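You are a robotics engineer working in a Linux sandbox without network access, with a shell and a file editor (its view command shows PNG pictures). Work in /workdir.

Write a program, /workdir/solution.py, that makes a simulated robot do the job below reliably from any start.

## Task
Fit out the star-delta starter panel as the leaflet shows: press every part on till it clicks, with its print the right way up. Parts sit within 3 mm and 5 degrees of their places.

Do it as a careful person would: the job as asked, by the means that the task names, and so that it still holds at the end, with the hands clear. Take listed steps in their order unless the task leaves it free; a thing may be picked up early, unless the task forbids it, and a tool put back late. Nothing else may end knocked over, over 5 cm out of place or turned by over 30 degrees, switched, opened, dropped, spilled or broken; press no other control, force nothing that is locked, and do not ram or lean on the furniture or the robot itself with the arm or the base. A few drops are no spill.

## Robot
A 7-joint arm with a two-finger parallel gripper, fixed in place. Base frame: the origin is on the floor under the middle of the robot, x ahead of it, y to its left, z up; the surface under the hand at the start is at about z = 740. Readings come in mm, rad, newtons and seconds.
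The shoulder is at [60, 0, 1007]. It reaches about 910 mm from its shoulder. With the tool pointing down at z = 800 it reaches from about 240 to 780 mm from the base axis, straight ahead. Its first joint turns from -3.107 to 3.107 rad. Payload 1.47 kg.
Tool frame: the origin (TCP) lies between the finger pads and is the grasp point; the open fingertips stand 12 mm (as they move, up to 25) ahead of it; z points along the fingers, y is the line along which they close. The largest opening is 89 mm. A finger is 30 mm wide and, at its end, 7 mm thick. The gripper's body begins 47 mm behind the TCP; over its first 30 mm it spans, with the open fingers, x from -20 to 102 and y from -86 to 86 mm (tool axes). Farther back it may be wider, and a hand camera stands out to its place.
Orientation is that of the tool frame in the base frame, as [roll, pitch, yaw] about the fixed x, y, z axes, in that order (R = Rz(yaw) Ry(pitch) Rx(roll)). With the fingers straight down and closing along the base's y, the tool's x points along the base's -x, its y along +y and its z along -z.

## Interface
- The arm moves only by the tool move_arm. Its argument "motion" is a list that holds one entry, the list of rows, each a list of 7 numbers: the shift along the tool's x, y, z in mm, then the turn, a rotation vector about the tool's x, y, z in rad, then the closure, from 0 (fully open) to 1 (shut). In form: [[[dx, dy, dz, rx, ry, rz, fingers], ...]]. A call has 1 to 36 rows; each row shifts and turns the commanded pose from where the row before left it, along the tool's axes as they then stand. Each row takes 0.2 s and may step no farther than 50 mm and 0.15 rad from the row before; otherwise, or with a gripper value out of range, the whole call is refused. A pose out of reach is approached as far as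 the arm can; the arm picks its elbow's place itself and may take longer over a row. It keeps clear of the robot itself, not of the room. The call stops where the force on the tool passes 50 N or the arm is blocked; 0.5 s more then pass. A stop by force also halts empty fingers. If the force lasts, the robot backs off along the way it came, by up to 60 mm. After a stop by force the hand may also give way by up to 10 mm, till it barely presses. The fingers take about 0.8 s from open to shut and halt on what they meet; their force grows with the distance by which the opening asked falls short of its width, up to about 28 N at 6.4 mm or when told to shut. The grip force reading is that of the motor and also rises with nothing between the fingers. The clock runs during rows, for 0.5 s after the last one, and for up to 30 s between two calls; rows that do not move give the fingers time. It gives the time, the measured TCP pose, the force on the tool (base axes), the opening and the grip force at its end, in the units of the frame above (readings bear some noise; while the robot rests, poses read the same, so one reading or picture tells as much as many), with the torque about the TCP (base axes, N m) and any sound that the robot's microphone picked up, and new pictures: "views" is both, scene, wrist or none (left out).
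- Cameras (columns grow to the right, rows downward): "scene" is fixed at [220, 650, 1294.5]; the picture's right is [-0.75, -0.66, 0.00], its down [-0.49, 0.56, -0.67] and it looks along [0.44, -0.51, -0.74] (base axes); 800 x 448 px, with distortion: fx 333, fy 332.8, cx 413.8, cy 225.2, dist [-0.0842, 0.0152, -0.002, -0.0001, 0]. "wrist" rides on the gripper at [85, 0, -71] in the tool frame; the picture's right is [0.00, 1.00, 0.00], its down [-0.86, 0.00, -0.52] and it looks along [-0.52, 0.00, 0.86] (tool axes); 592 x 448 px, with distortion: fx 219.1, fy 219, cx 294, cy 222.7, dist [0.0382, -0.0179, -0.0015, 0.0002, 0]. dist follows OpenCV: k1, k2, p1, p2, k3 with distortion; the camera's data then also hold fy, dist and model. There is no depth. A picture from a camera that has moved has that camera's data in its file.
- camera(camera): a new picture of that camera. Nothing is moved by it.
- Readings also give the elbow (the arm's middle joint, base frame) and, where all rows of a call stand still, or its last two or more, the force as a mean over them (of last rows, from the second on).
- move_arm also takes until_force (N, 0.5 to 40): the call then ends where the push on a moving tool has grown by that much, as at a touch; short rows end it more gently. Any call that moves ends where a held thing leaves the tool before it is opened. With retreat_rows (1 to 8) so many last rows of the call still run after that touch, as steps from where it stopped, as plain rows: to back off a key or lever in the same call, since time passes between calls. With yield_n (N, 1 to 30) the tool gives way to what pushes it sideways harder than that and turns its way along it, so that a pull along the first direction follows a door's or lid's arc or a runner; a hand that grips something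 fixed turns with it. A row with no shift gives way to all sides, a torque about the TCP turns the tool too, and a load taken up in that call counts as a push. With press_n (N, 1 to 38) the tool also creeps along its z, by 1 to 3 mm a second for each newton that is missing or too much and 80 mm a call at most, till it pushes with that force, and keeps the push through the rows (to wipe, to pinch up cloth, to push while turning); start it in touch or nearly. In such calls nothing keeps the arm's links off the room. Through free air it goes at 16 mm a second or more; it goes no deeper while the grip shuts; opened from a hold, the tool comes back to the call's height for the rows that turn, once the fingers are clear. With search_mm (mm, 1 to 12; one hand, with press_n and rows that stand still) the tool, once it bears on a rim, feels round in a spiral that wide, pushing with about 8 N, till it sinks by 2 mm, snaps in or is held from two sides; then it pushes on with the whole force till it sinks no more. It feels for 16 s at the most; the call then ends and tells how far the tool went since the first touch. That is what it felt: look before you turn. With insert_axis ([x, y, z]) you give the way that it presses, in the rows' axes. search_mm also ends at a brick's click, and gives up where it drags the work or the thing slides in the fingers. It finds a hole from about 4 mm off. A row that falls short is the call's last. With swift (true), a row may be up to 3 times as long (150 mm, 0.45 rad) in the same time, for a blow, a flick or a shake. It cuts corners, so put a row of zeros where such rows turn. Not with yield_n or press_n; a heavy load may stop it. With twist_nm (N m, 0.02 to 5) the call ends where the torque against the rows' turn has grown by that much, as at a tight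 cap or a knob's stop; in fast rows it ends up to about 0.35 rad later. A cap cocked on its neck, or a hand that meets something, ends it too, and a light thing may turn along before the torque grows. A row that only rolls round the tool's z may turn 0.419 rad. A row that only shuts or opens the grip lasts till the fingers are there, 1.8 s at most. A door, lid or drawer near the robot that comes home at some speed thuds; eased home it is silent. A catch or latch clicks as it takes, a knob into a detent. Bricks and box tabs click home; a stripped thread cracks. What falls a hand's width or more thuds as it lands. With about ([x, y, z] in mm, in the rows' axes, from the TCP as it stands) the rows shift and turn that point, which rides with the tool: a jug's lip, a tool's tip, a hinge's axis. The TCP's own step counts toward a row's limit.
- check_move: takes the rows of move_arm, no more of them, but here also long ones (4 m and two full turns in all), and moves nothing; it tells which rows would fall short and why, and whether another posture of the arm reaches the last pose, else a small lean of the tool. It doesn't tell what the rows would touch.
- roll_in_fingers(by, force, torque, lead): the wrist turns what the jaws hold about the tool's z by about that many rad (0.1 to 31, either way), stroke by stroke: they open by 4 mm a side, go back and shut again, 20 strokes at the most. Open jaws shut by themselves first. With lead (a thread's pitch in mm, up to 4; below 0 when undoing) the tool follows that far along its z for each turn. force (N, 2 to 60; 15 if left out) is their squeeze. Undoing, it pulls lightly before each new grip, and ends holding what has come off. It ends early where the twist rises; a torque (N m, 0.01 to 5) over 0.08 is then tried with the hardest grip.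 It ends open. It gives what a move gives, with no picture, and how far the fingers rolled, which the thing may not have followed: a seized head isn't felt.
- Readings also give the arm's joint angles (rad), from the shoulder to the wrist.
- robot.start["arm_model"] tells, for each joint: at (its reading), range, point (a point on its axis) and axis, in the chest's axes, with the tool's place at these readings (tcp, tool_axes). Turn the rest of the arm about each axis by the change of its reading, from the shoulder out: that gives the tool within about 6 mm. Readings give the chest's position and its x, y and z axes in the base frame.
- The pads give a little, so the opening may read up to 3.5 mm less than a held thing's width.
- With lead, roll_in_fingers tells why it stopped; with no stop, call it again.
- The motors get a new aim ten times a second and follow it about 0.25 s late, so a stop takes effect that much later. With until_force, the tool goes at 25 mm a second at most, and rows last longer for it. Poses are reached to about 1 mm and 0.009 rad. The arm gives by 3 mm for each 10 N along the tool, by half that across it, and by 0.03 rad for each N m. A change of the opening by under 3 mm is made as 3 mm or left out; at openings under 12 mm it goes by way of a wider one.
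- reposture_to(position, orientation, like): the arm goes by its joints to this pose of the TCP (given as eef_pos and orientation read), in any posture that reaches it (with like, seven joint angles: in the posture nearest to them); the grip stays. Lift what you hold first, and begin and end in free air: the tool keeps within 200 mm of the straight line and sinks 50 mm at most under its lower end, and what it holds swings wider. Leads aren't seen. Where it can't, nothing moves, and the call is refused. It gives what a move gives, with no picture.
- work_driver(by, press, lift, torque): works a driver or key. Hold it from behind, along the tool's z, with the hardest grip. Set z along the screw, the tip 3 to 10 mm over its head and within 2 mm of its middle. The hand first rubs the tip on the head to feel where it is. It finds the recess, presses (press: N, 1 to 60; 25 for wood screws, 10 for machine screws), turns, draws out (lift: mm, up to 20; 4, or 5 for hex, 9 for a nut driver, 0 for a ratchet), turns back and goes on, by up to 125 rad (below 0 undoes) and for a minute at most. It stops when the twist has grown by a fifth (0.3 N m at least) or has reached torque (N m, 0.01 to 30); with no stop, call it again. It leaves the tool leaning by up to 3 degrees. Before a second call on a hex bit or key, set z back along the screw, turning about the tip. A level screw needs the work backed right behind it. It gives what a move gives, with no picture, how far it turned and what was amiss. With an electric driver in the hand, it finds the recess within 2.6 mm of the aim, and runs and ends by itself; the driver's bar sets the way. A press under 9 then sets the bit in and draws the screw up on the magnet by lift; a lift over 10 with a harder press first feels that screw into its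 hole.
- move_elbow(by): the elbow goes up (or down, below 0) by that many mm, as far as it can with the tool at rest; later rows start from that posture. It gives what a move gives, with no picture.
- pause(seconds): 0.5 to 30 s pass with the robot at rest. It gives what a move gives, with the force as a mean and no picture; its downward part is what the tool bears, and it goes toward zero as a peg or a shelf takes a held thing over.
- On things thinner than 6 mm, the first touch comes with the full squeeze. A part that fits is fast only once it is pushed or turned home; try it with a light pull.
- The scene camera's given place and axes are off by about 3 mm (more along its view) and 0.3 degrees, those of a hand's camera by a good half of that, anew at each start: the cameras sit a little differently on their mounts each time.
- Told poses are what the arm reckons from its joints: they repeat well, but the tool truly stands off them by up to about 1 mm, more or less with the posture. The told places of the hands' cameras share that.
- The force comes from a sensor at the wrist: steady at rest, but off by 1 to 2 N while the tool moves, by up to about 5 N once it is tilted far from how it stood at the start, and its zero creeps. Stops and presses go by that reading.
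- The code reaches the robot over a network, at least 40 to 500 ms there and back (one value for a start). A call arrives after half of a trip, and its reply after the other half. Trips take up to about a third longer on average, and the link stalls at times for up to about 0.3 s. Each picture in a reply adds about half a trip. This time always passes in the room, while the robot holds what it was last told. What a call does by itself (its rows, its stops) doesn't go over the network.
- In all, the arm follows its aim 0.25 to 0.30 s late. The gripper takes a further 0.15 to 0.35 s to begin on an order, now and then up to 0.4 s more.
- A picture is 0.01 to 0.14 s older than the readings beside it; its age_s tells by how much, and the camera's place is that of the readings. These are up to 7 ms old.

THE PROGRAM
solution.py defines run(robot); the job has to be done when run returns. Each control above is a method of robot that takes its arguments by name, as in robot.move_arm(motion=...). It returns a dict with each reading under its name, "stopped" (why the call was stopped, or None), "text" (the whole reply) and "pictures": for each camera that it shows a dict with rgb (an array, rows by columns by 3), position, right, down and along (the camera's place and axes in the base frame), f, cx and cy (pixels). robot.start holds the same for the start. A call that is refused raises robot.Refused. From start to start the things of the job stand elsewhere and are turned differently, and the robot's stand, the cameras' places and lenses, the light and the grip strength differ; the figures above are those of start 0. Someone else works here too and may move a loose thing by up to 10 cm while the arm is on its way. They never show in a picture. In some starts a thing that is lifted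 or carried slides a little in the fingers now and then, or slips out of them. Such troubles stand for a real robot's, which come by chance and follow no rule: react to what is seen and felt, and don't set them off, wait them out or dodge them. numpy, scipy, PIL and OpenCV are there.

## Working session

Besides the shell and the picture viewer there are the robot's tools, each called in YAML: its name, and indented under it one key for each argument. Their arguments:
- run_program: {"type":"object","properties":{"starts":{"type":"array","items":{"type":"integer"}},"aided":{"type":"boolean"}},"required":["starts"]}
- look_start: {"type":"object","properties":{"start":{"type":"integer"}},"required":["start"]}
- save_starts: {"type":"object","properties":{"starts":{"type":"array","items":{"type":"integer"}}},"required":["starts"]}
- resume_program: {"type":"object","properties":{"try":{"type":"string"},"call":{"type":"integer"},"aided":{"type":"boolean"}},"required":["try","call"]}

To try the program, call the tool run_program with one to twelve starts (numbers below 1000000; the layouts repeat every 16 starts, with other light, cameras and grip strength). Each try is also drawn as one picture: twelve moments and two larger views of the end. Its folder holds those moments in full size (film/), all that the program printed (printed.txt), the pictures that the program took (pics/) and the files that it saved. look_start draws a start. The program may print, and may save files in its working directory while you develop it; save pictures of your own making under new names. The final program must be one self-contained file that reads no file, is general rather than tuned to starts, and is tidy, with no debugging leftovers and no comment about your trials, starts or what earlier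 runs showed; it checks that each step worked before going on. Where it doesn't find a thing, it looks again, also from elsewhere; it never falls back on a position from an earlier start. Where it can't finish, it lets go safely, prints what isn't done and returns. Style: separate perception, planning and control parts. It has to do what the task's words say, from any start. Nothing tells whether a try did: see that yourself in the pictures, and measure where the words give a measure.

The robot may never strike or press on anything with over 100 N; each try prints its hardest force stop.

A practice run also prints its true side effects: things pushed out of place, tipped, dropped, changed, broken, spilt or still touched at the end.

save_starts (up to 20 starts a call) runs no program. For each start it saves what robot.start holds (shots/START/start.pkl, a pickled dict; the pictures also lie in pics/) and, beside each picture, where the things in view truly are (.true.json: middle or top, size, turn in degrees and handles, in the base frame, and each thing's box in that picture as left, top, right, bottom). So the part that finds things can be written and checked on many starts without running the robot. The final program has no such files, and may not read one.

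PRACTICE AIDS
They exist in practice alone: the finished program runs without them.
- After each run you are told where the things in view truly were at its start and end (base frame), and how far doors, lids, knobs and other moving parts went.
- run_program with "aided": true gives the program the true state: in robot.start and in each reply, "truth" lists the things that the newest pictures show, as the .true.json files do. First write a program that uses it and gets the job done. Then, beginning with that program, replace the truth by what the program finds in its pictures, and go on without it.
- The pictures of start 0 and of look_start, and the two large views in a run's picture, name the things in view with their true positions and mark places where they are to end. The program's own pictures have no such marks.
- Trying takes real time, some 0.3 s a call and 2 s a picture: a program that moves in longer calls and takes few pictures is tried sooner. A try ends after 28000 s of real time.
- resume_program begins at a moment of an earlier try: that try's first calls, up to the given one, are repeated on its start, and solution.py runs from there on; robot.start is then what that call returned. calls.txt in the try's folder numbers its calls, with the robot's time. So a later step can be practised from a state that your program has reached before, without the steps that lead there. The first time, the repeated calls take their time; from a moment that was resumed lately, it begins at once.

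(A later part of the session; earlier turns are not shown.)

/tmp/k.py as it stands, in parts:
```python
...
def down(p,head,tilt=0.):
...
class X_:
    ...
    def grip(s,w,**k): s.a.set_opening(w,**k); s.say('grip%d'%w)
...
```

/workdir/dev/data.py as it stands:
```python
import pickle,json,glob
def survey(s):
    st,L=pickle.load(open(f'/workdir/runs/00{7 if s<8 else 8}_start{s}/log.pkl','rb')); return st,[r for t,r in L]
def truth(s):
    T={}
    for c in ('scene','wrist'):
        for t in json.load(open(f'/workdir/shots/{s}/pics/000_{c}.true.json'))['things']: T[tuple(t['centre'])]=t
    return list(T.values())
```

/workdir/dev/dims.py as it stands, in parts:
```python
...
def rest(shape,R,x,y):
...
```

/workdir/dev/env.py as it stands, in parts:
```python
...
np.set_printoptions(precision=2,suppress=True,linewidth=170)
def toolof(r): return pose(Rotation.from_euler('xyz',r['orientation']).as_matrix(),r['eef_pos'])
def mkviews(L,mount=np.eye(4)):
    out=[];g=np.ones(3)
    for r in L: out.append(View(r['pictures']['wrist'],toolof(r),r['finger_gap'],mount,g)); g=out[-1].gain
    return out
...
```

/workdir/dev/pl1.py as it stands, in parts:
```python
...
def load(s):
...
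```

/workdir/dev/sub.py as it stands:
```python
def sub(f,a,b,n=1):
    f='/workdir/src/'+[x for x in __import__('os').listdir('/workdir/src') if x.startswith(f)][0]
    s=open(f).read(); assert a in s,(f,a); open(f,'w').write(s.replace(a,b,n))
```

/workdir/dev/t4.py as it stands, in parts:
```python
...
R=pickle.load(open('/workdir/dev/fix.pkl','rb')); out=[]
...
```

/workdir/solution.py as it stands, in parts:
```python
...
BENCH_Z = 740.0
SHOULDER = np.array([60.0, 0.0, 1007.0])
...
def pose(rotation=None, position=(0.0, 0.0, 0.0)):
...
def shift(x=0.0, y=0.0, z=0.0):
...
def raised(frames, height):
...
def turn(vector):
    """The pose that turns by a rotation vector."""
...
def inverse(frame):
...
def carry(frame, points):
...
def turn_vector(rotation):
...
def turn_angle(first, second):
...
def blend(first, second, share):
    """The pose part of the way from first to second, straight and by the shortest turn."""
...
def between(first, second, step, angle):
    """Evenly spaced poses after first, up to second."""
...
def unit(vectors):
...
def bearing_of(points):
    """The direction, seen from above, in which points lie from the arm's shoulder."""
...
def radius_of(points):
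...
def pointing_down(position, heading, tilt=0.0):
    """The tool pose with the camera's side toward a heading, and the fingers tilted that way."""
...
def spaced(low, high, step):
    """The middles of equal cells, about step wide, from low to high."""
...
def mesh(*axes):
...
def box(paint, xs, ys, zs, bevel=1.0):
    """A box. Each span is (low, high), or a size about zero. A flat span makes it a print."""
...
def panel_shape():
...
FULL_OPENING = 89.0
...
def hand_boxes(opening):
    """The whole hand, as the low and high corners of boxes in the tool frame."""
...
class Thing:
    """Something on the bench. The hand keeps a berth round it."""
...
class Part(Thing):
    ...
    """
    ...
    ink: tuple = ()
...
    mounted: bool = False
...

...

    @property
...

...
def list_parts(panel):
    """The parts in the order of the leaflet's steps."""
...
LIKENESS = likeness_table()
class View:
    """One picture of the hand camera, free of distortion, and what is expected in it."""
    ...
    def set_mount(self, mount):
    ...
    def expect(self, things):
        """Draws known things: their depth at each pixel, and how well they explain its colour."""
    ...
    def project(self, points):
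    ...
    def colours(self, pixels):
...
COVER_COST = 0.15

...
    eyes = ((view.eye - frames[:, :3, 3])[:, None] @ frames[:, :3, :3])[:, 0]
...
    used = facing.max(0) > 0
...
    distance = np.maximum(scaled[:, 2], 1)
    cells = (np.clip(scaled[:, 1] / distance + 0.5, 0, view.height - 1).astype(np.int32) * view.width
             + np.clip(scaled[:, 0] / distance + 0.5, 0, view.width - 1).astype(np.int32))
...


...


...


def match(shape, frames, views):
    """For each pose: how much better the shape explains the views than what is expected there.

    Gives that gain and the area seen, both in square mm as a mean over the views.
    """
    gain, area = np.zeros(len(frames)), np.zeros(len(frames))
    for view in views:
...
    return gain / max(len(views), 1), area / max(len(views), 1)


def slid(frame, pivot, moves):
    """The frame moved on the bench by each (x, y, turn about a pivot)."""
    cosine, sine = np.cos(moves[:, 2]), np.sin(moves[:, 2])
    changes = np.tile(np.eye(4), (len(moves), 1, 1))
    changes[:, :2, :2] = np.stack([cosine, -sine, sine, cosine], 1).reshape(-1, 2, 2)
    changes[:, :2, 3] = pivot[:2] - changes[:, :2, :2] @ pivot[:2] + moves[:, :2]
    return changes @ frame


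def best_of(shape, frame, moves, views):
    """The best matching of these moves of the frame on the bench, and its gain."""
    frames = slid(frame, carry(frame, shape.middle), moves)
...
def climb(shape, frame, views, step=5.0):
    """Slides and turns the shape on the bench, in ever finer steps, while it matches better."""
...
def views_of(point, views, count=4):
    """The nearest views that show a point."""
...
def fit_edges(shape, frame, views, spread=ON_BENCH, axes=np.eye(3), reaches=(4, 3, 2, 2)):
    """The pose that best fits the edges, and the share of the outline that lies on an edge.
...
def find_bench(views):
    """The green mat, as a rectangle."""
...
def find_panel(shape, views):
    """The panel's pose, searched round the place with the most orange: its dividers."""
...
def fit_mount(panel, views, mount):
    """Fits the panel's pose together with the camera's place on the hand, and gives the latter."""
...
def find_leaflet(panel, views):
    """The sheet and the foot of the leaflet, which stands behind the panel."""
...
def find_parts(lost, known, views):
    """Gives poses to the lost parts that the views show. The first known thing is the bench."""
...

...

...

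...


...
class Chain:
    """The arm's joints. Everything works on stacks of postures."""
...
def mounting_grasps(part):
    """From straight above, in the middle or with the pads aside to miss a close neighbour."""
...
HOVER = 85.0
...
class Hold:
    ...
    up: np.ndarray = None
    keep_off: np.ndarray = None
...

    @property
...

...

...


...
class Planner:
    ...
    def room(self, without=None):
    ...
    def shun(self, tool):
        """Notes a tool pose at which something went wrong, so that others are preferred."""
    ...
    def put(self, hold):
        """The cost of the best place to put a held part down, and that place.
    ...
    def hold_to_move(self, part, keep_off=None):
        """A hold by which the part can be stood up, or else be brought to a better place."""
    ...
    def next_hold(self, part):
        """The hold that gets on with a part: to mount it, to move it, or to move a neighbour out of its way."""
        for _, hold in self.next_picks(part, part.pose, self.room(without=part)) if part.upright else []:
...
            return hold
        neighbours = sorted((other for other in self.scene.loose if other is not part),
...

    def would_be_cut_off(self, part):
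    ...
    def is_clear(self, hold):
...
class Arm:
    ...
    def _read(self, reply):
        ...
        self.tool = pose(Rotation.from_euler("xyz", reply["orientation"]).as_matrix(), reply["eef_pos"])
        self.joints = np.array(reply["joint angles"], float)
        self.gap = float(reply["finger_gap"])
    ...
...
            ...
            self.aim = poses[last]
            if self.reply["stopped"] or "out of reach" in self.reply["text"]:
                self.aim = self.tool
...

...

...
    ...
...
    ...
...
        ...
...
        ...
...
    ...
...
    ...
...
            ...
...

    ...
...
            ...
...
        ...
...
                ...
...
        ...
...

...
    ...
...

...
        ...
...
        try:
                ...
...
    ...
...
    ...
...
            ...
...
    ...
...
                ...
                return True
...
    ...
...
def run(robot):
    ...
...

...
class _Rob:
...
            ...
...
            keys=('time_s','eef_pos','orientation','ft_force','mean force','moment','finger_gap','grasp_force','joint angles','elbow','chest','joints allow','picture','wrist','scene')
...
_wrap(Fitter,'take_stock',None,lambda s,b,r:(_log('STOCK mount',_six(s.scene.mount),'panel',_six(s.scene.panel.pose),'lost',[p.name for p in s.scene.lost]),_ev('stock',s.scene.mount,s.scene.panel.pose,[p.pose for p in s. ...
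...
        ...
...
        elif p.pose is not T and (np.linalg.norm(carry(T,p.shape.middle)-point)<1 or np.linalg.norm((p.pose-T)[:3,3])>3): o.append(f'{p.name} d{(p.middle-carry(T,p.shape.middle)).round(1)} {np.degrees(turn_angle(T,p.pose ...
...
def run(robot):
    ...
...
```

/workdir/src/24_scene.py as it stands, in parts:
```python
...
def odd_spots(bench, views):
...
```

```bash
cd /workdir
cat > src/26_print.py <<'EOF'


# ======================================================================
# Perception: which way up a print is
# ======================================================================

def print_score(part, frame, view):
    """From 1 where the part's print stands as its pose has it, to -1 where it is upside down."""
    if not part.ink:
        return 1.0
    half = np.max([np.abs(np.r_[box(0, xs, ys, 0)[:2]]).reshape(2, 3).max(0) for xs, ys, _ in part.ink], 0)
    points = mesh(spaced(-half[0], half[0], 0.5), spaced(-half[1], half[1], 0.5), (part.print_height,))
    model = np.zeros(len(points))
    for xs, ys, tone in part.ink:
        low, high = box(0, xs, ys, 0)[:2]
        model[((points > low) & (points < high))[:, :2].all(1)] = tone
    seen = np.log(view.colours(view.project(carry(frame, points))[None])[0, :, 0] + 10)
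    model, seen = model - model[::-1], seen - seen[::-1]
    return float(unit(model) @ unit(seen))
EOF
cat > src/28_state.py <<'EOF'


# ======================================================================
# Perception: what is known of the bench
# ======================================================================

# How far a pose may be off, as shifts and turns: for a part that may lean on something,
# for the panel as the hand camera sees it, and along the tool's axes for a part in the fingers.
LEANING = np.array([3.0, 3.0, 2.0, 0.06, 0.06, 0.1])
AS_SEEN = np.array([2.0, 2.0, 1.0, 0.003, 0.003, 0.006])
HELD_FIRM = np.array([2.0, 0.5, 0.4, 0.003, 0.004, 0.005])
HELD_LOOSE = np.array([4.0, 0.5, 4.0, 0.003, 0.1, 0.005])
HALF_TURN = turn(Z * np.pi)


class Scene:
    def __init__(self):
        self.mount, self.gain = np.eye(4), np.ones(3)
        self.bench, self.leaflet = None, []
        self.panel = Thing("panel", panel_shape(), berth=1.0)
        self.parts = list_parts(self.panel)

    @property
    def loose(self):
        return [part for part in self.parts if part.pose is not None and not part.mounted]

    @property
    def lost(self):
        return [part for part in self.parts if part.pose is None]

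    def obstacles(self, without=None):
        return [thing for thing in (self.panel, *self.leaflet, *self.parts)
                if thing.pose is not None and thing is not without]

    def background(self, without=None):
        return [self.bench, *self.obstacles(without)]

    def view(self, picture, tool, opening):
        view = View(picture, tool, opening, self.mount, self.gain)
        self.gain = view.gain
        return view

    def find_fixtures(self, views):
        """Finds the bench, the panel and the leaflet. Tells whether they were seen."""
        self.bench = find_bench(views)
        self.panel.pose = self.bench and find_panel(self.panel.shape, views)
        if self.panel.pose is None:
            return False
        self.calibrate(views_of(self.panel.pose[:3, 3], views, 6), views)
        self.leaflet = find_leaflet(self.panel, views)
        return True

    def calibrate(self, panel_views, views):
        self.mount = fit_mount(self.panel, panel_views, self.mount)
        for view in views:
            view.set_mount(self.mount)
            view.expect([self.bench, self.panel])

    def find_lost(self, views):
        while self.lost and find_parts(self.lost, self.background(), views):
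            pass

    def review(self, view, point):
        """Fits the loose parts round a point anew, and forgets those that are no longer there."""
        for part in sorted(self.loose, key=lambda part: np.linalg.norm(part.middle - point)):
            if np.linalg.norm(part.middle - point) > 190:
                break
            view.expect(self.background(without=part))
            if shown_share(part.shape, part.pose, view) < 0.5:
                continue
            frame, share = max((fit_edges(part.shape, start, [view], reaches=(3, 2, 2))
                                for start in (part.pose, climb(part.shape, part.pose, [view], 3)[0])),
                               key=lambda fit: fit[1])
            if self.panel.shape.distance(carry(inverse(self.panel.pose) @ frame, part.shape.face_point)).min() < 1:
                frame, share = fit_edges(part.shape, frame, [view], LEANING, reaches=(3, 2, 2))
            if share < 0.25 or likeness(part.shape, frame, view) < 0.3:
                part.forget()
            else:
                part.pose = frame

    def in_hand(self, view, part, grip):
        """The tool's pose in the frame of the part that it holds, and how well that fits the picture."""
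        view.expect([])
        frame, axes = view.tool @ inverse(grip), view.tool[:3, :3]
        firm = fit_edges(part.shape, frame, [view], HELD_FIRM, axes, (3, 2, 2))
        slides = [view.tool @ shift(x, 0, z) @ turn(Y * angle) @ inverse(grip) for x, z, angle
                  in mesh(np.arange(-12, 13, 3), np.arange(-6, 19, 3), np.radians(np.arange(-24, 25, 6)))]
        start = slides[likeness(part.shape, np.array(slides), view).argmax()]
        loose = max((fit_edges(part.shape, each, [view], HELD_LOOSE, axes, (4, 3, 2, 2)) for each in (frame, start)),
                    key=lambda fit: fit[1])
        frame, share = loose if loose[1] > firm[1] + 0.06 else firm
        return inverse(frame) @ view.tool, share

    def host_as_seen(self, view, part):
        """The pose of a part's host in this picture, so that errors of the arm and the camera drop out."""
        view.expect([other for other in self.parts if other.pose is not None])
        frame, _ = fit_edges(self.panel.shape, self.panel.pose, [view], AS_SEEN, reaches=(3, 2, 2))
        return frame @ inverse(self.panel.pose) @ part.host.pose
EOF
cat > src/60_arm.py <<'EOF'


# ======================================================================
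# Control: the arm
# ======================================================================

ROWS_PER_CALL = 36


class Arm:
    """The robot, commanded by tool poses in the base frame."""

    def __init__(self, robot):
        self.robot = robot
        self.opening = FULL_OPENING
        self.clicks = 0
        self._read(robot.start)
        self.aim = self.tool

    def _read(self, reply):
        self.reply = reply
        self.tool = pose(Rotation.from_euler("xyz", reply["orientation"]).as_matrix(), reply["eef_pos"])
        self.joints = np.array(reply["joint angles"], float)
        self.gap = float(reply["finger_gap"])
        sounds = [line for line in reply.get("text", "").splitlines() if line.startswith("heard")]
        self.clicks += any(word in line for line in sounds for word in ("snap", "click"))

    def _row(self, start, end):
        step = inverse(start) @ end
        return [*map(float, step[:3, 3]), *map(float, turn_vector(step)), 1 - self.opening / FULL_OPENING]

    def move(self, goals, step=48.0, rest=0, views=None, **options):
        """Goes straight from pose to pose, then rests for some rows. Tells whether it got to the last pose."""
        poses = [self.aim]
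        for goal in goals:
            poses += between(poses[-1], goal, step, 0.145)
        poses += poses[-1:] * rest
        rows = [self._row(*pair) for pair in itertools.pairwise(poses)]
        for first in range(0, len(rows), ROWS_PER_CALL):
            last = min(first + ROWS_PER_CALL, len(rows))
            if views and last == len(rows):
                options["views"] = views
            self._read(self.robot.move_arm(motion=[rows[first:last]], **options))
            self.aim = poses[last]
            if self.reply["stopped"] or "out of reach" in self.reply["text"]:
                self.aim = self.tool
                return False
        if rest >= 2:
            self.aim = blend(self.aim, self.tool, 1.0 if "press_n" in options else 0.4)
        return True

    def set_opening(self, opening):
        self.opening = float(opening)
        self.move([], rest=1)

    def swing(self, goal, joints):
        """Goes by the joints to a pose and posture. Tells whether it got there."""
        orientation = Rotation.from_matrix(goal[:3, :3]).as_euler("xyz")
        try:
            self._read(self.robot.reposture_to(position=goal[:3, 3].tolist(), orientation=orientation.tolist(),
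                                               like=joints.tolist()))
        except self.robot.Refused:
            return False
        self.aim = self.tool
        return not self.reply["stopped"]

    def picture(self):
        """The hand camera's picture with the arm at rest."""
        if "wrist" not in self.reply.get("pictures", {}):
            self.move([], rest=1, views="wrist")
        return self.reply["pictures"]["wrist"]
EOF
cat > src/48_lookouts.py <<'EOF'


# ======================================================================
# Planning: where to look from
# ======================================================================

def survey_poses(round_index, side):
    """Two arcs of tool poses high over the bench, begun on the left (1) or right (-1). Each round differs."""
    bearings = side * np.radians(np.arange(90, -91, -30) + (0, 15, -12)[round_index % 3])
    inner, outer = (((400, 0.0), (560, 0.49)), ((320, -0.1), (620, 0.55)), ((450, -0.2), (520, 0.7)))[round_index % 3]
    return [pointing_down((SHOULDER[0] + radius * np.cos(bearing), radius * np.sin(bearing), BENCH_Z + 300),
                          bearing, tilt)
            for (radius, tilt), arc in ((inner, bearings), (outer, bearings[::-1])) for bearing in arc]


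def panel_lookouts(panel):
    """Tool poses over the panel, turned both ways as for mounting."""
    return [panel.pose @ pointing_down((x, y, 170), heading)
            for heading, places in ((0, ((-70, -50), (50, 30))), (np.pi, ((70, -50), (-50, 30)))) for x, y in places]


def lookouts(point):
    """Tool poses from which the camera sees the bench round a point, from three sides."""
    bearing = bearing_of(point)
    radius = np.clip(radius_of(point), 330, 620)
    middle = (SHOULDER[0] + radius * np.cos(bearing), radius * np.sin(bearing), BENCH_Z + 230)
    return [pointing_down(middle, bearing + side, tilt) for side, tilt in ((-1.3, 0.1), (0, 0.3), (1.3, 0.1))]
EOF
cat > src/70_fitter.py <<'EOF'


# ======================================================================
# Control: the job
# ======================================================================

MOVES_PER_PART = 12
LOW_HOVER = 18.0


class Mishap(Exception):
    """A step did not go as planned."""


class Fitter:
    def __init__(self, robot):
        self.arm = Arm(robot)
        self.scene = Scene()
        self.planner = Planner(Chain(robot.start), self.scene)
        self.hold = None

    # ---- looking

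    def look(self):
        picture = self.arm.picture()
        return self.scene.view(picture, self.arm.tool, self.arm.gap)

    def look_from(self, tools):
        views = []
        for tool in tools:
            try:
                self.travel(tool)
            except Mishap:
                continue
            views.append(self.look())
        return views

    def survey(self, round_index):
        return self.look_from(survey_poses(round_index, 1 if self.arm.tool[1, 3] > 0 else -1))

    def take_stock(self):
        """Finds the panel and the parts. Tells whether the panel was found."""
        for round_index in range(3):
            views = self.survey(round_index)
            if self.scene.find_fixtures(views):
                close = self.look_from(panel_lookouts(self.scene.panel))
                self.scene.calibrate(views_of(self.scene.panel.pose[:3, 3], views) + close, views + close)
                self.scene.find_lost(views + close)
                return True
        return False

    def search(self, wanted):
        """Looks for lost parts where they were last seen, and for the wanted one all over the bench."""
        for part in self.scene.lost:
            if part.pose is None and part.last_seen is not None:
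                self.scene.find_lost(self.look_from(lookouts(part.last_seen)))
                part.last_seen = None
        for round_index in (1, 2, 0):
            if wanted.pose is None:
                self.scene.find_lost(self.survey(round_index))

    # ---- moving

    def travel(self, goal):
        """Brings the tool to a pose through free air, and takes a picture there."""
        arm, hold = self.arm, self.hold
        boxes = hold.boxes if hold else np.concatenate([hand_boxes(arm.opening), hand_boxes(round(arm.gap))])
        route = self.planner.route(arm.joints, goal, boxes, self.planner.room(without=hold and hold.part))
        if route is None:
            raise Mishap("no free way")
        poses, joints = route
        arrived = arm.move(poses, rest=2, views="wrist")
        self.check_hold()
        if arm.reply["stopped"]:
            raise Mishap("the arm was stopped")
        if (not arrived or np.abs(arm.joints - joints).max() > 0.35) and not arm.swing(goal, joints) and not arrived:
            raise Mishap("out of reach")
        self.check_hold()

    def rise(self, height):
        self.arm.move([raised(self.arm.aim, height)], step=30)
        self.check_hold()

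    def lower(self, goal, force, step=5.0):
        """Goes gently to a pose, till the tool meets a force. Gives the height by which it stayed above the pose."""
        self.arm.move([goal], step=step, rest=1, until_force=force)
        self.check_hold()
        return self.arm.tool[2, 3] - goal[2, 3]

    def check_hold(self):
        if self.hold and self.arm.gap < 0.55 * self.hold.width:
            part, self.hold = self.hold.part, None
            part.pose = self.arm.tool @ shift(z=20)
            part.forget()
            raise Mishap(f"the {part.name} slipped out")

    def let_go(self):
        hold, self.hold = self.hold, None
        self.arm.set_opening(hold.opening)

    # ---- handling

    def pick(self, part):
        """Takes the part, or one that is in its way. Tells whether the hold is one for mounting."""
        hold = self.planner.next_hold(part)
        if hold is None:
            self.scene.review(self.look_from(lookouts(part.middle)[1:2])[0], part.middle)
            raise Mishap(f"no way to take the {part.name}")
        self.take(hold)

    def take(self, hold):
        arm, part = self.arm, hold.part
        planned = part.pose @ hold.frame
        arm.opening = hold.opening
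        try:
            self.travel(raised(planned, HOVER))
        except Mishap:
            self.planner.shun(planned)
            raise
        view, lost = self.look(), len(self.scene.lost)
        self.scene.review(view, part.middle)
        if len(self.scene.lost) > lost:
            raise Mishap("something has been moved")
        part.print_votes = 0.0
        if hold.mounts:
            self.read_print(hold, view)
        tool = part.pose @ hold.frame
        if np.linalg.norm((tool - planned)[:3, 3]) > 12 or turn_angle(tool, planned) > 0.2 \
                or not self.planner.is_clear(hold):
            raise Mishap(f"the {part.name} lies otherwise than it seemed")
        arm.move([raised(tool, HOVER - 20)])
        if self.lower(tool, 8) < 2.5:
            arm.set_opening(0)
            if abs(arm.gap - hold.width) < (3.5 if hold.square else 0.3 * hold.width):
                hold.frame = inverse(part.pose) @ arm.tool if False else hold.frame
                self.hold = hold
                self.rise(40)
                return
            arm.set_opening(hold.opening)
        self.planner.shun(tool)
        self.rise(HOVER)
        raise Mishap(f"the fingers missed the {part.name}")

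    def read_print(self, hold, view):
        """Adds what a picture tells of the print. Tells whether the part is the other way round than thought."""
        part = hold.part
        part.print_votes += print_score(part, part.pose, view)
        if part.print_votes >= 0:
            return False
        part.pose, hold.frame, part.print_votes = part.pose @ HALF_TURN, HALF_TURN @ hold.frame, -part.print_votes
        return True

    def measure_hold(self):
        """Takes a picture and finds in it how the part sits in the fingers."""
        view, hold = self.look(), self.hold
        if hold.square:
            hold.frame, _ = self.scene.in_hand(view, hold.part, hold.frame)
        hold.part.pose = view.tool @ inverse(hold.frame)
        return view

    def set_down(self):
        hold = self.hold
        _, place = self.planner.put(hold)
        if place is None:
            raise Mishap(f"no room for the {hold.part.name}")
        try:
            self.travel(raised(place @ hold.frame, 45))
            self.measure_hold()
            tool = place @ hold.frame
            self.arm.move([raised(tool, 25)])
            if self.lower(raised(tool, 6), 5) > 3 or self.lower(raised(tool, -4), 2.5, 1.5) > 9:
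                self.rise(60)
                raise Mishap(f"something is under the {hold.part.name}")
        except Mishap:
            self.planner.shun(place @ hold.frame)
            raise
        hold.part.pose = place
        self.let_go()
        self.rise(60)

    def line_up(self):
        """Looks at the held part and its seat together, and gives the tool's pose at the seat."""
        view = self.measure_hold()
        part = self.hold.part
        turned = self.read_print(self.hold, view)
        return self.scene.host_as_seen(view, part) @ part.seat @ self.hold.frame, turned

    def insert(self):
        arm, hold, part = self.arm, self.hold, self.hold.part
        self.travel(raised(part.place @ hold.frame, HOVER - 15))
        tool, turned = self.line_up()
        if turned:
            return
        for attempt in range(4):
            if not hold.for_mounting:
                break
            arm.move([raised(tool, HOVER - 25)])
            arm.move([raised(tool, LOW_HOVER)], step=5, rest=2, until_force=6, views="wrist")
            self.check_hold()
            tool, turned = self.line_up()
            if turned:
                self.rise(HOVER)
                return
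            arm.move([raised(tool, LOW_HOVER - 4)], rest=2)
            if self.press_home(tool, search=attempt >= 2):
                part.pose, part.mounted, part.berth = part.place, True, 0.3
                self.let_go()
                self.rise(HOVER)
                return
            arm.move([raised(tool, LOW_HOVER)], step=8)
            self.check_hold()
        self.rise(HOVER)
        hold.mounts = False

    def press_home(self, tool, search):
        """Presses the held part down to its seat. Tells whether it clicked."""
        arm, clicks = self.arm, self.arm.clicks
        self.lower(raised(tool, -3), 4, 2.5)
        for force in (14, 26, 38, 38):
            if arm.clicks > clicks:
                return True
            options = {"search_mm": 3} if search and force == 14 else {}
            arm.move([], rest=6, press_n=force, **options)
            self.check_hold()
            if arm.tool[2, 3] - tool[2, 3] > 6:
                break
        return arm.clicks > clicks

    # ---- the steps

    def step(self, part):
        """Does one thing toward mounting a part."""
        if self.hold is None:
            self.search(part)
            if part.pose is not None:
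                self.pick(part)
        if self.hold and self.hold.mounts:
            self.insert()
        elif self.hold:
            self.set_down()

    def fit_out(self):
        if not self.take_stock():
            return
        for part in self.scene.loose:
            if self.planner.would_be_cut_off(part) and (hold := self.planner.hold_to_move(part, part.middle)):
                try:
                    self.take(hold)
                    self.set_down()
                except Mishap as mishap:
                    print(mishap)
        for part in self.scene.parts:
            for _ in range(MOVES_PER_PART):
                if part.mounted:
                    break
                try:
                    self.step(part)
                except Mishap as mishap:
                    print(mishap)
        self.survey(0)


def run(robot):
    fitter = Fitter(robot)
    fitter.fit_out()
    missing = [part.name for part in fitter.scene.parts if not part.mounted]
    print("Not mounted: " + ", ".join(missing) if missing else "All parts are mounted.")
EOF
python - <<'EOF'
exec(open('/workdir/dev/sub.py').read())
sub('70','''                hold.frame = inverse(part.pose) @ arm.tool if False else hold.frame
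''','')
sub('46','''    keep_off: np.ndarray = None
''','''    keep_off: np.ndarray = None
    mounts: bool = False
''')
sub('46','''            hold.up = Z
''','''            hold.up, hold.mounts = Z, True
''')
sub('16','''    mounted: bool = False
''','''    print_votes: float = 0.0
    mounted: bool = False
    last_seen: np.ndarray = None

    def forget(self):
        self.last_seen, self.pose = self.middle, None
''')
sub('22','''def match(shape, frames, views):
    """For each pose: how much better the shape explains the views than what is expected there.

    Gives that gain and the area seen, both in square mm as a mean over the views.
    """
    frames = np.float32(frames)
    gain, area = np.zeros(len(frames)), np.zeros(len(frames))
    points = np.float32(np.c_[shape.face_point, np.ones(len(shape.face_point))])
    levels = (shape.face_point * shape.face_normal).sum(1)
    sides = np.abs(shape.face_normal @ frames[0, 2, :3]) < 0.5
    rows = (2 * shape.face_paint + sides) * LIKENESS.shape[2]
    for view in views:
        eyes = ((view.eye - frames[:, :3, 3])[:, None] @ frames[:, :3, :3])[:, 0]
        facing = (eyes @ shape.face_normal.T - levels) / np.linalg.norm(eyes - shape.middle, axis=1)[:, None]
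        used = facing.max(0) > 0
        scaled = np.float32(view.matrix) @ frames @ points[used].T
        distance = np.maximum(scaled[:, 2], 1)
        cells = (np.clip(scaled[:, 1] / distance + 0.5, 0, view.height - 1).astype(np.int32) * view.width
                 + np.clip(scaled[:, 0] / distance + 0.5, 0, view.width - 1).astype(np.int32))
        weight = np.maximum(facing[:, used], 0) * shape.face_area[used] * (view.depth.take(cells) > distance - 3)
        likeness = LIKENESS.take(rows[used] + view.codes.take(cells))
        gain += (weight * (likeness - view.explained.take(cells) - COVER_COST)).sum(1)
        area += weight.sum(1)
    return gain / max(len(views), 1), area / max(len(views), 1)
''','''def face_samples(shape, frames, view):
    """For each pose and face sample: its area toward the eye, whether it shows, its pixel, and its likeness."""
    frames = np.float32(frames).reshape(-1, 4, 4)
    eyes = ((view.eye - frames[:, :3, 3])[:, None] @ frames[:, :3, :3])[:, 0]
    facing = eyes @ shape.face_normal.T - (shape.face_point * shape.face_normal).sum(1)
    facing /= np.linalg.norm(eyes - shape.middle, axis=1)[:, None]
    used = facing.max(0) > 0
    points = np.float32(np.c_[shape.face_point[used], np.ones(used.sum())])
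    scaled = np.float32(view.matrix) @ frames @ points.T
    distance = np.maximum(scaled[:, 2], 1)
    cells = (np.clip(scaled[:, 1] / distance + 0.5, 0, view.height - 1).astype(np.int32) * view.width
             + np.clip(scaled[:, 0] / distance + 0.5, 0, view.width - 1).astype(np.int32))
    sides = np.abs(shape.face_normal[used] @ frames[0, 2, :3]) < 0.5
    like = LIKENESS.take((2 * shape.face_paint[used] + sides) * LIKENESS.shape[2] + view.codes.take(cells))
    return np.maximum(facing[:, used], 0) * shape.face_area[used], view.depth.take(cells) > distance - 3, cells, like


def shown_share(shape, frame, view):
    areas, shown, _, _ = face_samples(shape, frame, view)
    return float((areas * shown).sum() / areas.sum())


def likeness(shape, frames, view):
    """For each pose: how much the picture has the shape's colours where it shows, from 0 to 1."""
    areas, shown, _, like = face_samples(shape, frames, view)
    return (areas * shown * like).sum(1) / ((areas * shown).sum(1) + 20)


def match(shape, frames, views):
    """For each pose: how much better the shape explains the views than what is expected there.

    Gives that gain and the area seen, both in square mm as a mean over the views.
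    """
    gain, area = np.zeros(len(frames)), np.zeros(len(frames))
    for view in views:
        areas, shown, cells, like = face_samples(shape, frames, view)
        areas *= shown
        gain += (areas * (like - view.explained.take(cells) - COVER_COST)).sum(1)
        area += areas.sum(1)
    return gain / max(len(views), 1), area / max(len(views), 1)
''')
EOF
cat > dev/tail.py <<'EOF'


# ---------------- DEV TAIL (logging only) ----------------
import pickle as _pk, time as _tm, traceback as _tb, builtins as _bi, os as _os
np.set_printoptions(precision=2,suppress=True,linewidth=200)
class _G: f=None; n=0; t=0; ev=[]; T0=0
def _log(*a): _bi.print(f'#{_G.n} {_G.t:.0f}s',*a,file=_G.f,flush=True)
def print(*a):
    _log('PRINT',*a)
    if str(a[0]).startswith(('All','Not')): _bi.print(*a)
def _six(T): return np.r_[T[:3,3],np.degrees(turn_vector(T))]
class _Rob:
    def __init__(s,r):
        s.r=r; s.start=r.start; s.Refused=r.Refused; s.out=open('replies.pkl','wb'); _pk.dump(('start',{},r.start),s.out)
    def __getattr__(s,name):
        def call(**k):
            try: r=getattr(s.r,name)(**k)
            except s.r.Refused as e: _log('REFUSED',name,e); _pk.dump((name,k,str(e)),s.out); s.out.flush(); raise
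            _G.n+=1; _G.t=r.get('time_s',_G.t); q=dict(r); q['n']=_G.n; q['pictures']={c:{a:b for a,b in p.items() if a!='rgb'} for c,p in r.get('pictures',{}).items()}
            _pk.dump((name,k,q),s.out); s.out.flush()
            keys=('time_s','eef_pos','orientation','ft_force','mean force','moment','finger_gap','grasp_force','joint angles','elbow','chest','joints allow','picture','wrist','scene')
            ex=[l[:110] for l in r['text'].split('\n') if l and not l.startswith(keys)]
            _log('   ',name[:4],len(k.get('motion',[[]])[0]),{a:b for a,b in k.items() if a in('until_force','press_n','search_mm')} or '',r.get('eef_pos'),'F',r.get('ft_force'),'g',r.get('finger_gap'),*ex)
            return r
        return call
def _wrap(cls,name,before=None,after=None):
    f=getattr(cls,name)
    def g(s,*a,**k):
        b=before(s,*a,**k) if before else None; r=f(s,*a,**k)
        if after: after(s,b,r,*a,**k)
        return r
    setattr(cls,name,g)
_tilt=lambda T:int(round(np.degrees(np.arccos(np.clip(-T[2,2],-1,1)))))
def _ev(*a): _G.ev.append((_G.n,*a)); _pk.dump(_G.ev,open('events.pkl','wb'))
_wrap(Fitter,'take',lambda s,h:_log('TAKE',h.part.name,'MOUNT' if h.mounts else f'up{h.up}','w',h.width,'axis',np.abs(h.frame[:3,1]).argmax(),'tilt',_tilt(h.part.pose@h.frame),'at',h.part.middle.round()))
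_wrap(Fitter,'set_down',lambda s:_log('SETDOWN',s.hold.part.name))
_wrap(Fitter,'insert',lambda s:_log('INSERT',s.hold.part.name))
_wrap(Fitter,'press_home',None,lambda s,b,r,tool,*a,**k:(_log('PRESSED',r,'off',(inverse(s.scene.panel.pose)[:3,:3]@(s.arm.tool-tool)[:3,3])),_ev('pressed',r,tool,s.arm.tool)))
_wrap(Fitter,'take_stock',None,lambda s,b,r:(_log('STOCK mount',_six(s.scene.mount),'panel',_six(s.scene.panel.pose),'lost',[p.name for p in s.scene.lost]),_ev('stock',s.scene.mount,s.scene.panel.pose,[p.pose for p in s.scene.parts])))
_wrap(Scene,'find_lost',lambda s,v:list(s.lost),lambda s,b,r,v:len(b)<9 and _log('FIND',[(p.name,None if p.pose is None else (p.middle.round().tolist(),p.pose[2,:3].round(1).tolist())) for p in b]))
def _rv(s,b,r,view,point):
    o=[]
    for p,T in b:
        if p.pose is None: o.append(p.name+' GONE')
        elif p.pose is not T and (np.linalg.norm(carry(T,p.shape.middle)-point)<1 or np.linalg.norm((p.pose-T)[:3,3])>3): o.append(f'{p.name} d{(p.middle-carry(T,p.shape.middle)).round(1)} {np.degrees(turn_angle(T,p.pose)):.1f}deg')
    _log('REVIEW',*o); _ev('review',point,[p.pose for p in s.parts])
_wrap(Scene,'review',lambda s,v,p:[(q,q.pose) for q in s.loose],_rv)
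_wrap(Scene,'in_hand',None,lambda s,b,r,view,part,grip:(_log('INHAND',_six(grip.T[:3,:3].T@np.eye(3,4)[:3]) if 0 else _six(inverse(r[0])@grip),'share %.2f'%r[1]),_ev('inhand',s.parts.index(part),grip,r[0])))
_wrap(Scene,'host_as_seen',None,lambda s,b,r,view,part:(_log('HOST',_six(inverse(part.place)@r@part.seat)),_ev('host',s.parts.index(part),r)))
_ps=print_score
def print_score(part,frame,view):
    r=_ps(part,frame,view)
    if part.print_height: _log('INK',part.name,round(r,2)); _ev('ink',part.name,frame,r)
    return r
_run=run
def run(robot):
    _G.f=open('log.txt','w'); _G.T0=_tm.time()
    try: _run(_Rob(robot))
    except Exception: _log(_tb.format_exc()); _bi.print(_tb.format_exc()[-600:])
    _log('END real %.0f cpu %.0f'%(_tm.time()-_G.T0,_tm.process_time()))
EOF
cat > dev/build.sh <<'EOF'
#!/bin/sh
# build.sh -> dev build (with logging tail); build.sh final -> clean file
cd /workdir
if [ "$1" = final ]; then cat src/*.py > solution.py; else cat src/*.py dev/tail.py > solution.py; fi
python -c "import ast;ast.parse(open('/workdir/solution.py').read())"; wc -l solution.py
EOF
sh dev/build.sh
cat > dev/fake.py <<'EOF'
# crude smoke test: kinematic fake robot that replays survey pictures
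exec(open('/workdir/dev/env.py').read())
st,L=survey(int(sys.argv[1])); sc=Scene(); V=[sc.view(r['pictures']['wrist'],toolof(r),r['finger_gap']) for r in L]; t=time.time()
print(sc.find_fixtures(V),time.time()-t); sc.find_lost(V); print([p.name for p in sc.lost],time.time()-t)
pl=Planner(Chain(st),sc); q=np.array(st['joint angles'])
for T in survey_poses(0,1)+panel_lookouts(sc.panel)+survey_poses(1,1)+survey_poses(2,1)+[T for p in sc.loose for T in lookouts(p.middle)]:
    r=pl.route(q,T,hand_boxes(89),pl.room()); print(len(r[0]) if r else 'X',end=' '); q=r[1] if r else q
t=time.time(); sc.review(V[3],sc.parts[0].middle); print(time.time()-t,[p.name for p in sc.lost])
p=sc.parts[7]; print(print_score(p,p.pose,views_of(p.middle+40*Z,V)[0])); t=time.time(); print(sc.in_hand(V[3],p,next(mounting_grasps(p)).frames[0]),time.time()-t); print(sc.host_as_seen(V[3],p))
EOF
python dev/fake.py 1
```

```text
1947 solution.py
True 1.526987075805664
[] 19.784332990646362
13 6 6 6 6 6 6 5 8 8 8 8 8 8 25 4 26 4 28 5 5 5 5 5 5 8 9 9 9 9 9 9 8 6 6 6 6 6 6 8 7 7 7 7 7 7 24 11 11 26 11 11 20 11 11 35 11 11 12 11 11 28 11 11 15 11 11 26 11 11 20 11 11 15 11 11 23 11 11 28 11 11 17 11 11 28 11 11 14 11 11 24 11 11 22 11 11 0.06117606163024902 []
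-0.5355882667802618
(array([[ 1.  ,  0.  ,  0.  ,  0.54],
       [ 0.  , -1.  , -0.  , -0.03],
       [ 0.  ,  0.  , -1.  , 71.01],
       [ 0.  ,  0.  ,  0.  ,  1.  ]]), 0.47752808988764045) 0.030206680297851562
[[ -0.    -1.     0.   463.4 ]
 [  1.    -0.     0.   -68.43]
 [ -0.     0.     1.   739.69]
 [  0.     0.     0.     1.  ]]
```

```bash
cd /workdir && wc -l src/*; python -m cProfile -s tottime dev/fake.py 1 | grep -A16 -E "^True|tottime" | cut -c1-150 | grep -v '^[ (\[].*\]' | head -40
```

```text
  121 src/00_head.py
  139 src/10_shapes.py
   80 src/12_models.py
   32 src/14_hand.py
   97 src/16_parts.py
  153 src/20_view.py
  174 src/22_match.py
  146 src/24_scene.py
   19 src/26_print.py
   98 src/28_state.py
   58 src/40_chain.py
   62 src/42_room.py
  106 src/44_grasps.py
  238 src/46_planner.py
   27 src/48_lookouts.py
   71 src/60_arm.py
  266 src/70_fitter.py
 1887 total
True 2.297072410583496
13 6 6 6 6 6 6 5 8 8 8 8 8 8 25 4 26 4 28 5 5 5 5 5 5 8 9 9 9 9 9 9 8 6 6 6 6 6 6 8 7 7 7 7 7 7 24 11 11 26 11 11 20 11 11 35 11 11 12 11 11 28 11 11 
-0.5355882667802618
         6004708 function calls (5986816 primitive calls) in 25.843 seconds

   Ordered by: internal time

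   ncalls  tottime  percall  cumtime  percall filename:lineno(function)
    42319    8.701    0.000   13.298    0.000 22_match.py:10(face_samples)
    12698    2.654    0.000   17.140    0.001 22_match.py:38(match)
   169285    2.406    0.000    2.406    0.000 {method 'take' of 'numpy.ndarray' objects}
   354226    1.876    0.000    1.876    0.000 {method 'reduce' of 'numpy.ufunc' objects}
    42868    0.637    0.000    0.833    0.000 _index_tricks_impl.py:344(__getitem__)
     7731    0.575    0.000    0.575    0.000 20_view.py:133(project)
     3842    0.465    0.000    1.071    0.000 20_view.py:107(_box_hits)
   111555    0.447    0.000    0.447    0.000 _methods.py:98(_clip)
   105334    0.420    0.000    0.420    0.000 {method 'astype' of 'numpy.ndarray' objects}
        3    0.395    0.132    0.787    0.262 24_scene.py:82(odd_spots)
    12659    0.382    0.000    0.863    0.000 22_match.py:52(slid)
       75    0.371    0.005    1.556    0.021 20_view.py:94(expect)
    56269    0.242    0.000    0.454    0.000 _linalg.py:2623(norm)
    21107    0.209    0.000    0.209    0.000 00_head.py:59(carry)
    20894    0.193    0.000    0.221    0.000 shape_base.py:380(stack)
       14    0.188    0.013    0.378    0.027 20_view.py:88(_colour_codes)
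```

```bash
cd /workdir && python dev/t4.py 1; cat > /tmp/t.py <<'EOF'
exec(open('/workdir/dev/env.py').read())
st,L=survey(1); sc=Scene(); V=[sc.view(r['pictures']['wrist'],toolof(r),r['finger_gap']) for r in L]
sc.find_fixtures(V); R=pickle.load(open('/workdir/dev/fix.pkl','rb'))[1]; print(sc.mount,R[3],sc.panel.pose,R[2],sc.bench.pose,R[1],sc.bench.shape.size,R[0],sep='\n')
while sc.lost:
    for v in V: v.expect(sc.background())
    t=time.time(); print(len(odd_spots(sc.bench,V)),len(find_parts(sc.lost,sc.background(),V)),time.time()-t)
EOF
python /tmp/t.py; cat dev/t2.py; top -bn1 | head -12
```

```text
1 [16, 1] 5.7 err [1.6 2. ] []
[[ 1.    0.    0.    0.92]
 [-0.    1.   -0.    0.24]
 [-0.    0.    1.   -1.86]
 [ 0.    0.    0.    1.  ]]
[[ 1.    0.   -0.    1.34]
 [-0.    1.   -0.   -1.3 ]
 [ 0.    0.    1.   -2.07]
 [ 0.    0.    0.    1.  ]]
[[ -0.    -1.     0.   463.6 ]
 [  1.    -0.     0.   -68.43]
 [ -0.     0.     1.   739.91]
 [  0.     0.     0.     1.  ]]
[[ -0.     1.    -0.   464.18]
 [ -1.    -0.     0.    -1.43]
 [  0.     0.     1.   739.83]
 [  0.     0.     0.     1.  ]]
[[  1.   0.   0. 626.]
 [  0.   1.   0.  -2.]
 [  0.   0.   1. 740.]
 [  0.   0.   0.   1.]]
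[[  1.   0.   0. 626.]
 [  0.   1.   0.  -2.]
 [  0.   0.   1. 740.]
 [  0.   0.   0.   1.]]
[ 736. 1212.   30.]
[ 736. 1212.   30.]
40 8 11.170233249664307
40 8 5.120687484741211
40 1 1.1304826736450195
exec(open('/workdir/dev/env.py').read())
out=[];R={}
for s in range(16):
    st,L=survey(s); V=mkviews(L); t0=time.time()
    bench=find_bench(V)
    for v in V: v.expect([bench])
    panel=Thing('panel',panel_shape()); panel.pose=find_panel(panel.shape,V); t1=time.time()
    m=fit_mount(panel,V,np.eye(4)); t2=time.time()
    for v in V: v.expect([bench,panel])
    leaf=find_leaflet(panel,V); rel=inverse(panel.pose)@leaf[1].pose
    print(s,bench.shape.size,panel.pose[:3,3],round(np.degrees(heading(panel.pose[:3,0])),2),'mount',m[:3,3],turn_vector(m)*1000,'sh %.2f'%fit_edges(panel.shape,panel.pose,V)[1],'leaf',rel[:2,3],round(np.degrees(heading(rel[:3,0]))),'%.2f'%fit_edges(LEAFLET_SHEET,leaf[0].pose,V)[1],np.array([t1-t0,t2-t1,time.time()-t2]))
    R[s]=(bench.shape.size,bench.pose,panel.pose,m,leaf[0].pose)
    v=max(V[7:],key=lambda v:len(outline(LEAFLET_SHEET,leaf[0].pose,v)[0]))
    out.append(cv2.resize(draw(v,leaf+[panel])[:330],(474,264),interpolation=cv2.INTER_AREA))
cv2.imwrite('/workdir/v/a.png',grid(out,4)); pickle.dump(R,open('/workdir/dev/fix.pkl','wb'))
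top - 15:27:54 up  3:05,  0 users,  load average: 0.80, 0.43, 0.40
Tasks: 78 total, 1 running, 77 sleep, 0 d-sleep, 0 stopped, 0 zombie
%Cpu(s):  0.0 us,  2.4 sy,  0.0 ni, 92.7 id,  0.0 wa,  0.0 hi,  0.0 si,  4.9 st 
MiB Mem :   3984.7 total,   3545.2 free,    366.5 used,    292.9 buff/cache     
MiB Swap:      0.0 total,      0.0 free,      0.0 used.   3618.2 avail Mem 

  PID USER      PR  NI    VIRT    RES    SHR S  %CPU  %MEM     TIME+ COMMAND
    1 root      10 -10   65164  13044   9952 S   0.0   0.3   0:32.57 process_a+
    2 root      20   0       0      0      0 S   0.0   0.0   0:00.00 kthreadd
    3 root      20   0       0      0      0 S   0.0   0.0   0:00.00 pool_work+
    4 root       0 -20       0      0      0 I   0.0   0.0   0:00.00 kworker/R+
    5 root       0 -20       0      0      0 I   0.0   0.0   0:00.00 kworker/R+
```

```bash
cd /workdir && python - <<'EOF'
exec(open('/workdir/dev/sub.py').read())
sub('28','''        self.panel.pose = self.bench and find_panel(self.panel.shape, views)
        if self.panel.pose is None:
            return False
        self.calibrate(views_of(self.panel.pose[:3, 3], views, 6), views)
''','''        if self.bench is None:
            return False
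        for view in views:
            view.expect([self.bench])
        self.panel.pose = find_panel(self.panel.shape, views)
        if self.panel.pose is None:
            return False
        self.calibrate(views, views)
        if fit_edges(self.panel.shape, self.panel.pose, views)[1] < 0.65:
            self.panel.pose = None
            return False
''')
EOF
cat > /tmp/t.py <<'EOF'
exec(open('/workdir/dev/env.py').read())
for s in range(16):
    st,L=survey(s); sc=Scene(); V=[sc.view(r['pictures']['wrist'],toolof(r),r['finger_gap']) for r in L]
    ok=sc.find_fixtures(V); R=pickle.load(open('/workdir/dev/fix.pkl','rb'))[s]; print(s,ok,np.abs(sc.panel.pose-R[2]).max().round(2),round(fit_edges(sc.panel.shape, sc.panel.pose, V)[1],2),end='; ')
EOF
python /tmp/t.py; sh dev/build.sh
```

```text
0 True 0.0 0.9; 1 True 0.0 0.9; 2 True 0.0 0.91; 3 True 0.02 0.9; 4 True 0.01 0.92; 5 True 0.0 0.92; 6 True 0.0 0.91; 7 True 0.02 0.93; 8 True 0.01 0.9; 9 True 0.0 0.91; 10 True 0.0 0.9; 11 True 0.0 0.92; 12 True 0.0 0.92; 13 True 0.01 0.92; 14 True 0.01 0.9; 15 True 0.0 0.9; 1954 solution.py
```

run_program:
  starts: [0,5]

```text
start 0: the program ran to its end; ended at 1331 s after 606 calls; force stops 1, the hardest at 82 N; side effects: none; picture: runs/009_start0/film.png
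truly, at the start (base frame, mm): end stop middle [343.0, 490.0, 746.0], turned 6.0 degrees; terminal block middle [436.0, -163.0, 748.0], turned -44.0 degrees; terminal block middle [283.0, -400.0, 748.0], turned -139.0 degrees; terminal block middle [384.0, 288.0, 748.0], turned -79.0 degrees; terminal block middle [648.0, -213.0, 748.0], turned -104.0 degrees; end stop middle [268.0, -172.0, 746.0], turned -47.0 degrees; timer base middle [571.0, 227.0, 754.0], turned -109.0 degrees; control breaker middle [479.0, 405.0, 778.0], turned -78.0 degrees; three-pole breaker middle [504.0, 313.0, 767.0], turned -95.0 degrees; relay base middle [565.0, -390.0, 754.0], turned 171.0 degrees; overload relay middle [501.0, -251.0, 774.0], turned -72.0 degrees; small contactor middle [404.0, -247.0, 780.0], turned -80.0 degrees; small contactor middle [435.0, 588.0, 762.0], turned 42.0 degrees; main contactor middle [274.0, 253.0, 767.0], turned -61.0 degrees; auxiliary block middle [231.0, 66.0, 756.0], turned 107.0 degrees; plug-in timer middle [487.0, 480.0, 760.0], turned 130.0 degrees
truly, at the end (base frame, mm): end stop middle [477.0, 12.0, 769.0], turned 90.0 degrees; terminal block middle [477.0, -6.0, 775.0], turned 90.0 degrees; terminal block middle [477.0, -26.0, 775.0], turned 90.0 degrees; terminal block middle [477.0, -46.0, 775.0], turned 90.0 degrees; terminal block middle [477.0, -66.0, 775.0], turned 90.0 degrees; timer base middle [477.0, 62.0, 762.0], turned -90.0 degrees; control breaker middle [477.0, 111.0, 786.0], turned -90.0 degrees; three-pole breaker middle [477.0, 163.0, 786.0], turned -90.0 degrees; relay base middle [353.0, -80.0, 762.0], turned -90.0 degrees; overload relay middle [353.0, -21.0, 782.0], turned -90.0 degrees; small contactor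 middle [353.0, 40.0, 788.0], turned -90.0 degrees; small contactor middle [353.0, 101.0, 788.0], turned -90.0 degrees; main contactor middle [353.0, 167.0, 791.0], turned -90.0 degrees; auxiliary block middle [353.0, 167.0, 844.0], turned -90.0 degrees; plug-in timer middle [477.0, 62.0, 802.0], turned 89.0 degrees; plug-in relay middle [361.0, -209.0, 751.0], turned 44.0 degrees
Not mounted: plug-in relay

start 5: the program ran to its end; ended at 284 s after 134 calls; force stops 0; side effects: panel red is still touched; picture: runs/009_start5/film.png
truly, at the start (base frame, mm): end stop middle [178.0, -260.0, 746.0], turned -64.0 degrees; terminal block middle [279.0, -578.0, 748.0], turned 49.0 degrees; terminal block middle [48.0, -412.0, 748.0], turned -122.0 degrees; terminal block middle [683.0, -13.0, 748.0], turned 41.0 degrees; terminal block middle [53.0, -574.0, 748.0], turned 118.0 degrees; end stop middle [-60.0, -576.0, 746.0], turned 126.0 degrees; timer base middle [674.0, -131.0, 754.0], turned -106.0 degrees; control breaker middle [424.0, -127.0, 778.0], turned -103.0 degrees; three-pole breaker middle [544.0, 39.0, 767.0], turned -35.0 degrees; relay base middle [129.0, -617.0, 754.0], turned 28.0 degrees; overload relay middle [44.0, -742.0, 762.0], turned 86.0 degrees; small contactor middle [144.0, -468.0, 762.0], turned -165.0 degrees; small contactor middle [663.0, -285.0, 762.0], turned 72.0 degrees; main contactor middle [558.0, -198.0, 767.0], turned 1.0 degrees; auxiliary block middle [387.0, -26.0, 756.0], turned 129.0 degrees; plug-in timer middle [444.0, 43.0, 760.0], turned 39.0 degrees
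truly, at the end (base frame, mm): end stop middle [178.0, -260.0, 746.0], turned -64.0 degrees; terminal block middle [333.0, -412.0, 775.0], turned 45.0 degrees; terminal block middle [319.0, -426.0, 775.0], turned 45.0 degrees; terminal block middle [60.0, -577.0, 1033.0], turned 90.0 degrees; terminal block middle [53.0, -574.0, 748.0], turned 118.0 degrees; end stop middle [-60.0, -576.0, 746.0], turned 126.0 degrees; timer base middle [674.0, -131.0, 754.0], turned -106.0 degrees; control breaker middle [424.0, -127.0, 778.0], turned -103.0 degrees; three-pole breaker middle [544.0, 39.0, 767.0], turned -35.0 degrees; relay base middle [129.0, -617.0, 754.0], turned 28.0 degrees; overload relay middle [44.0, -742.0, 762.0], turned 86.0 degrees; small contactor middle [144.0, -468.0, 762.0], turned -165.0 degrees; small contactor middle [663.0, -285.0, 762.0], turned 72.0 degrees; main contactor middle [558.0, -198.0, 767.0], turned 1.0 degrees; auxiliary block middle [387.0, -26.0, 756.0], turned 129.0 degrees; plug-in timer middle [444.0, 43.0, 760.0], turned 39.0 degrees
Not mounted: red terminal block, blue terminal block, left end stop, right end stop, three-pole breaker, control breaker, timer base, main contactor, delta contactor, star contactor, overload relay, relay base, plug-in relay, plug-in timer, auxiliary block
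```

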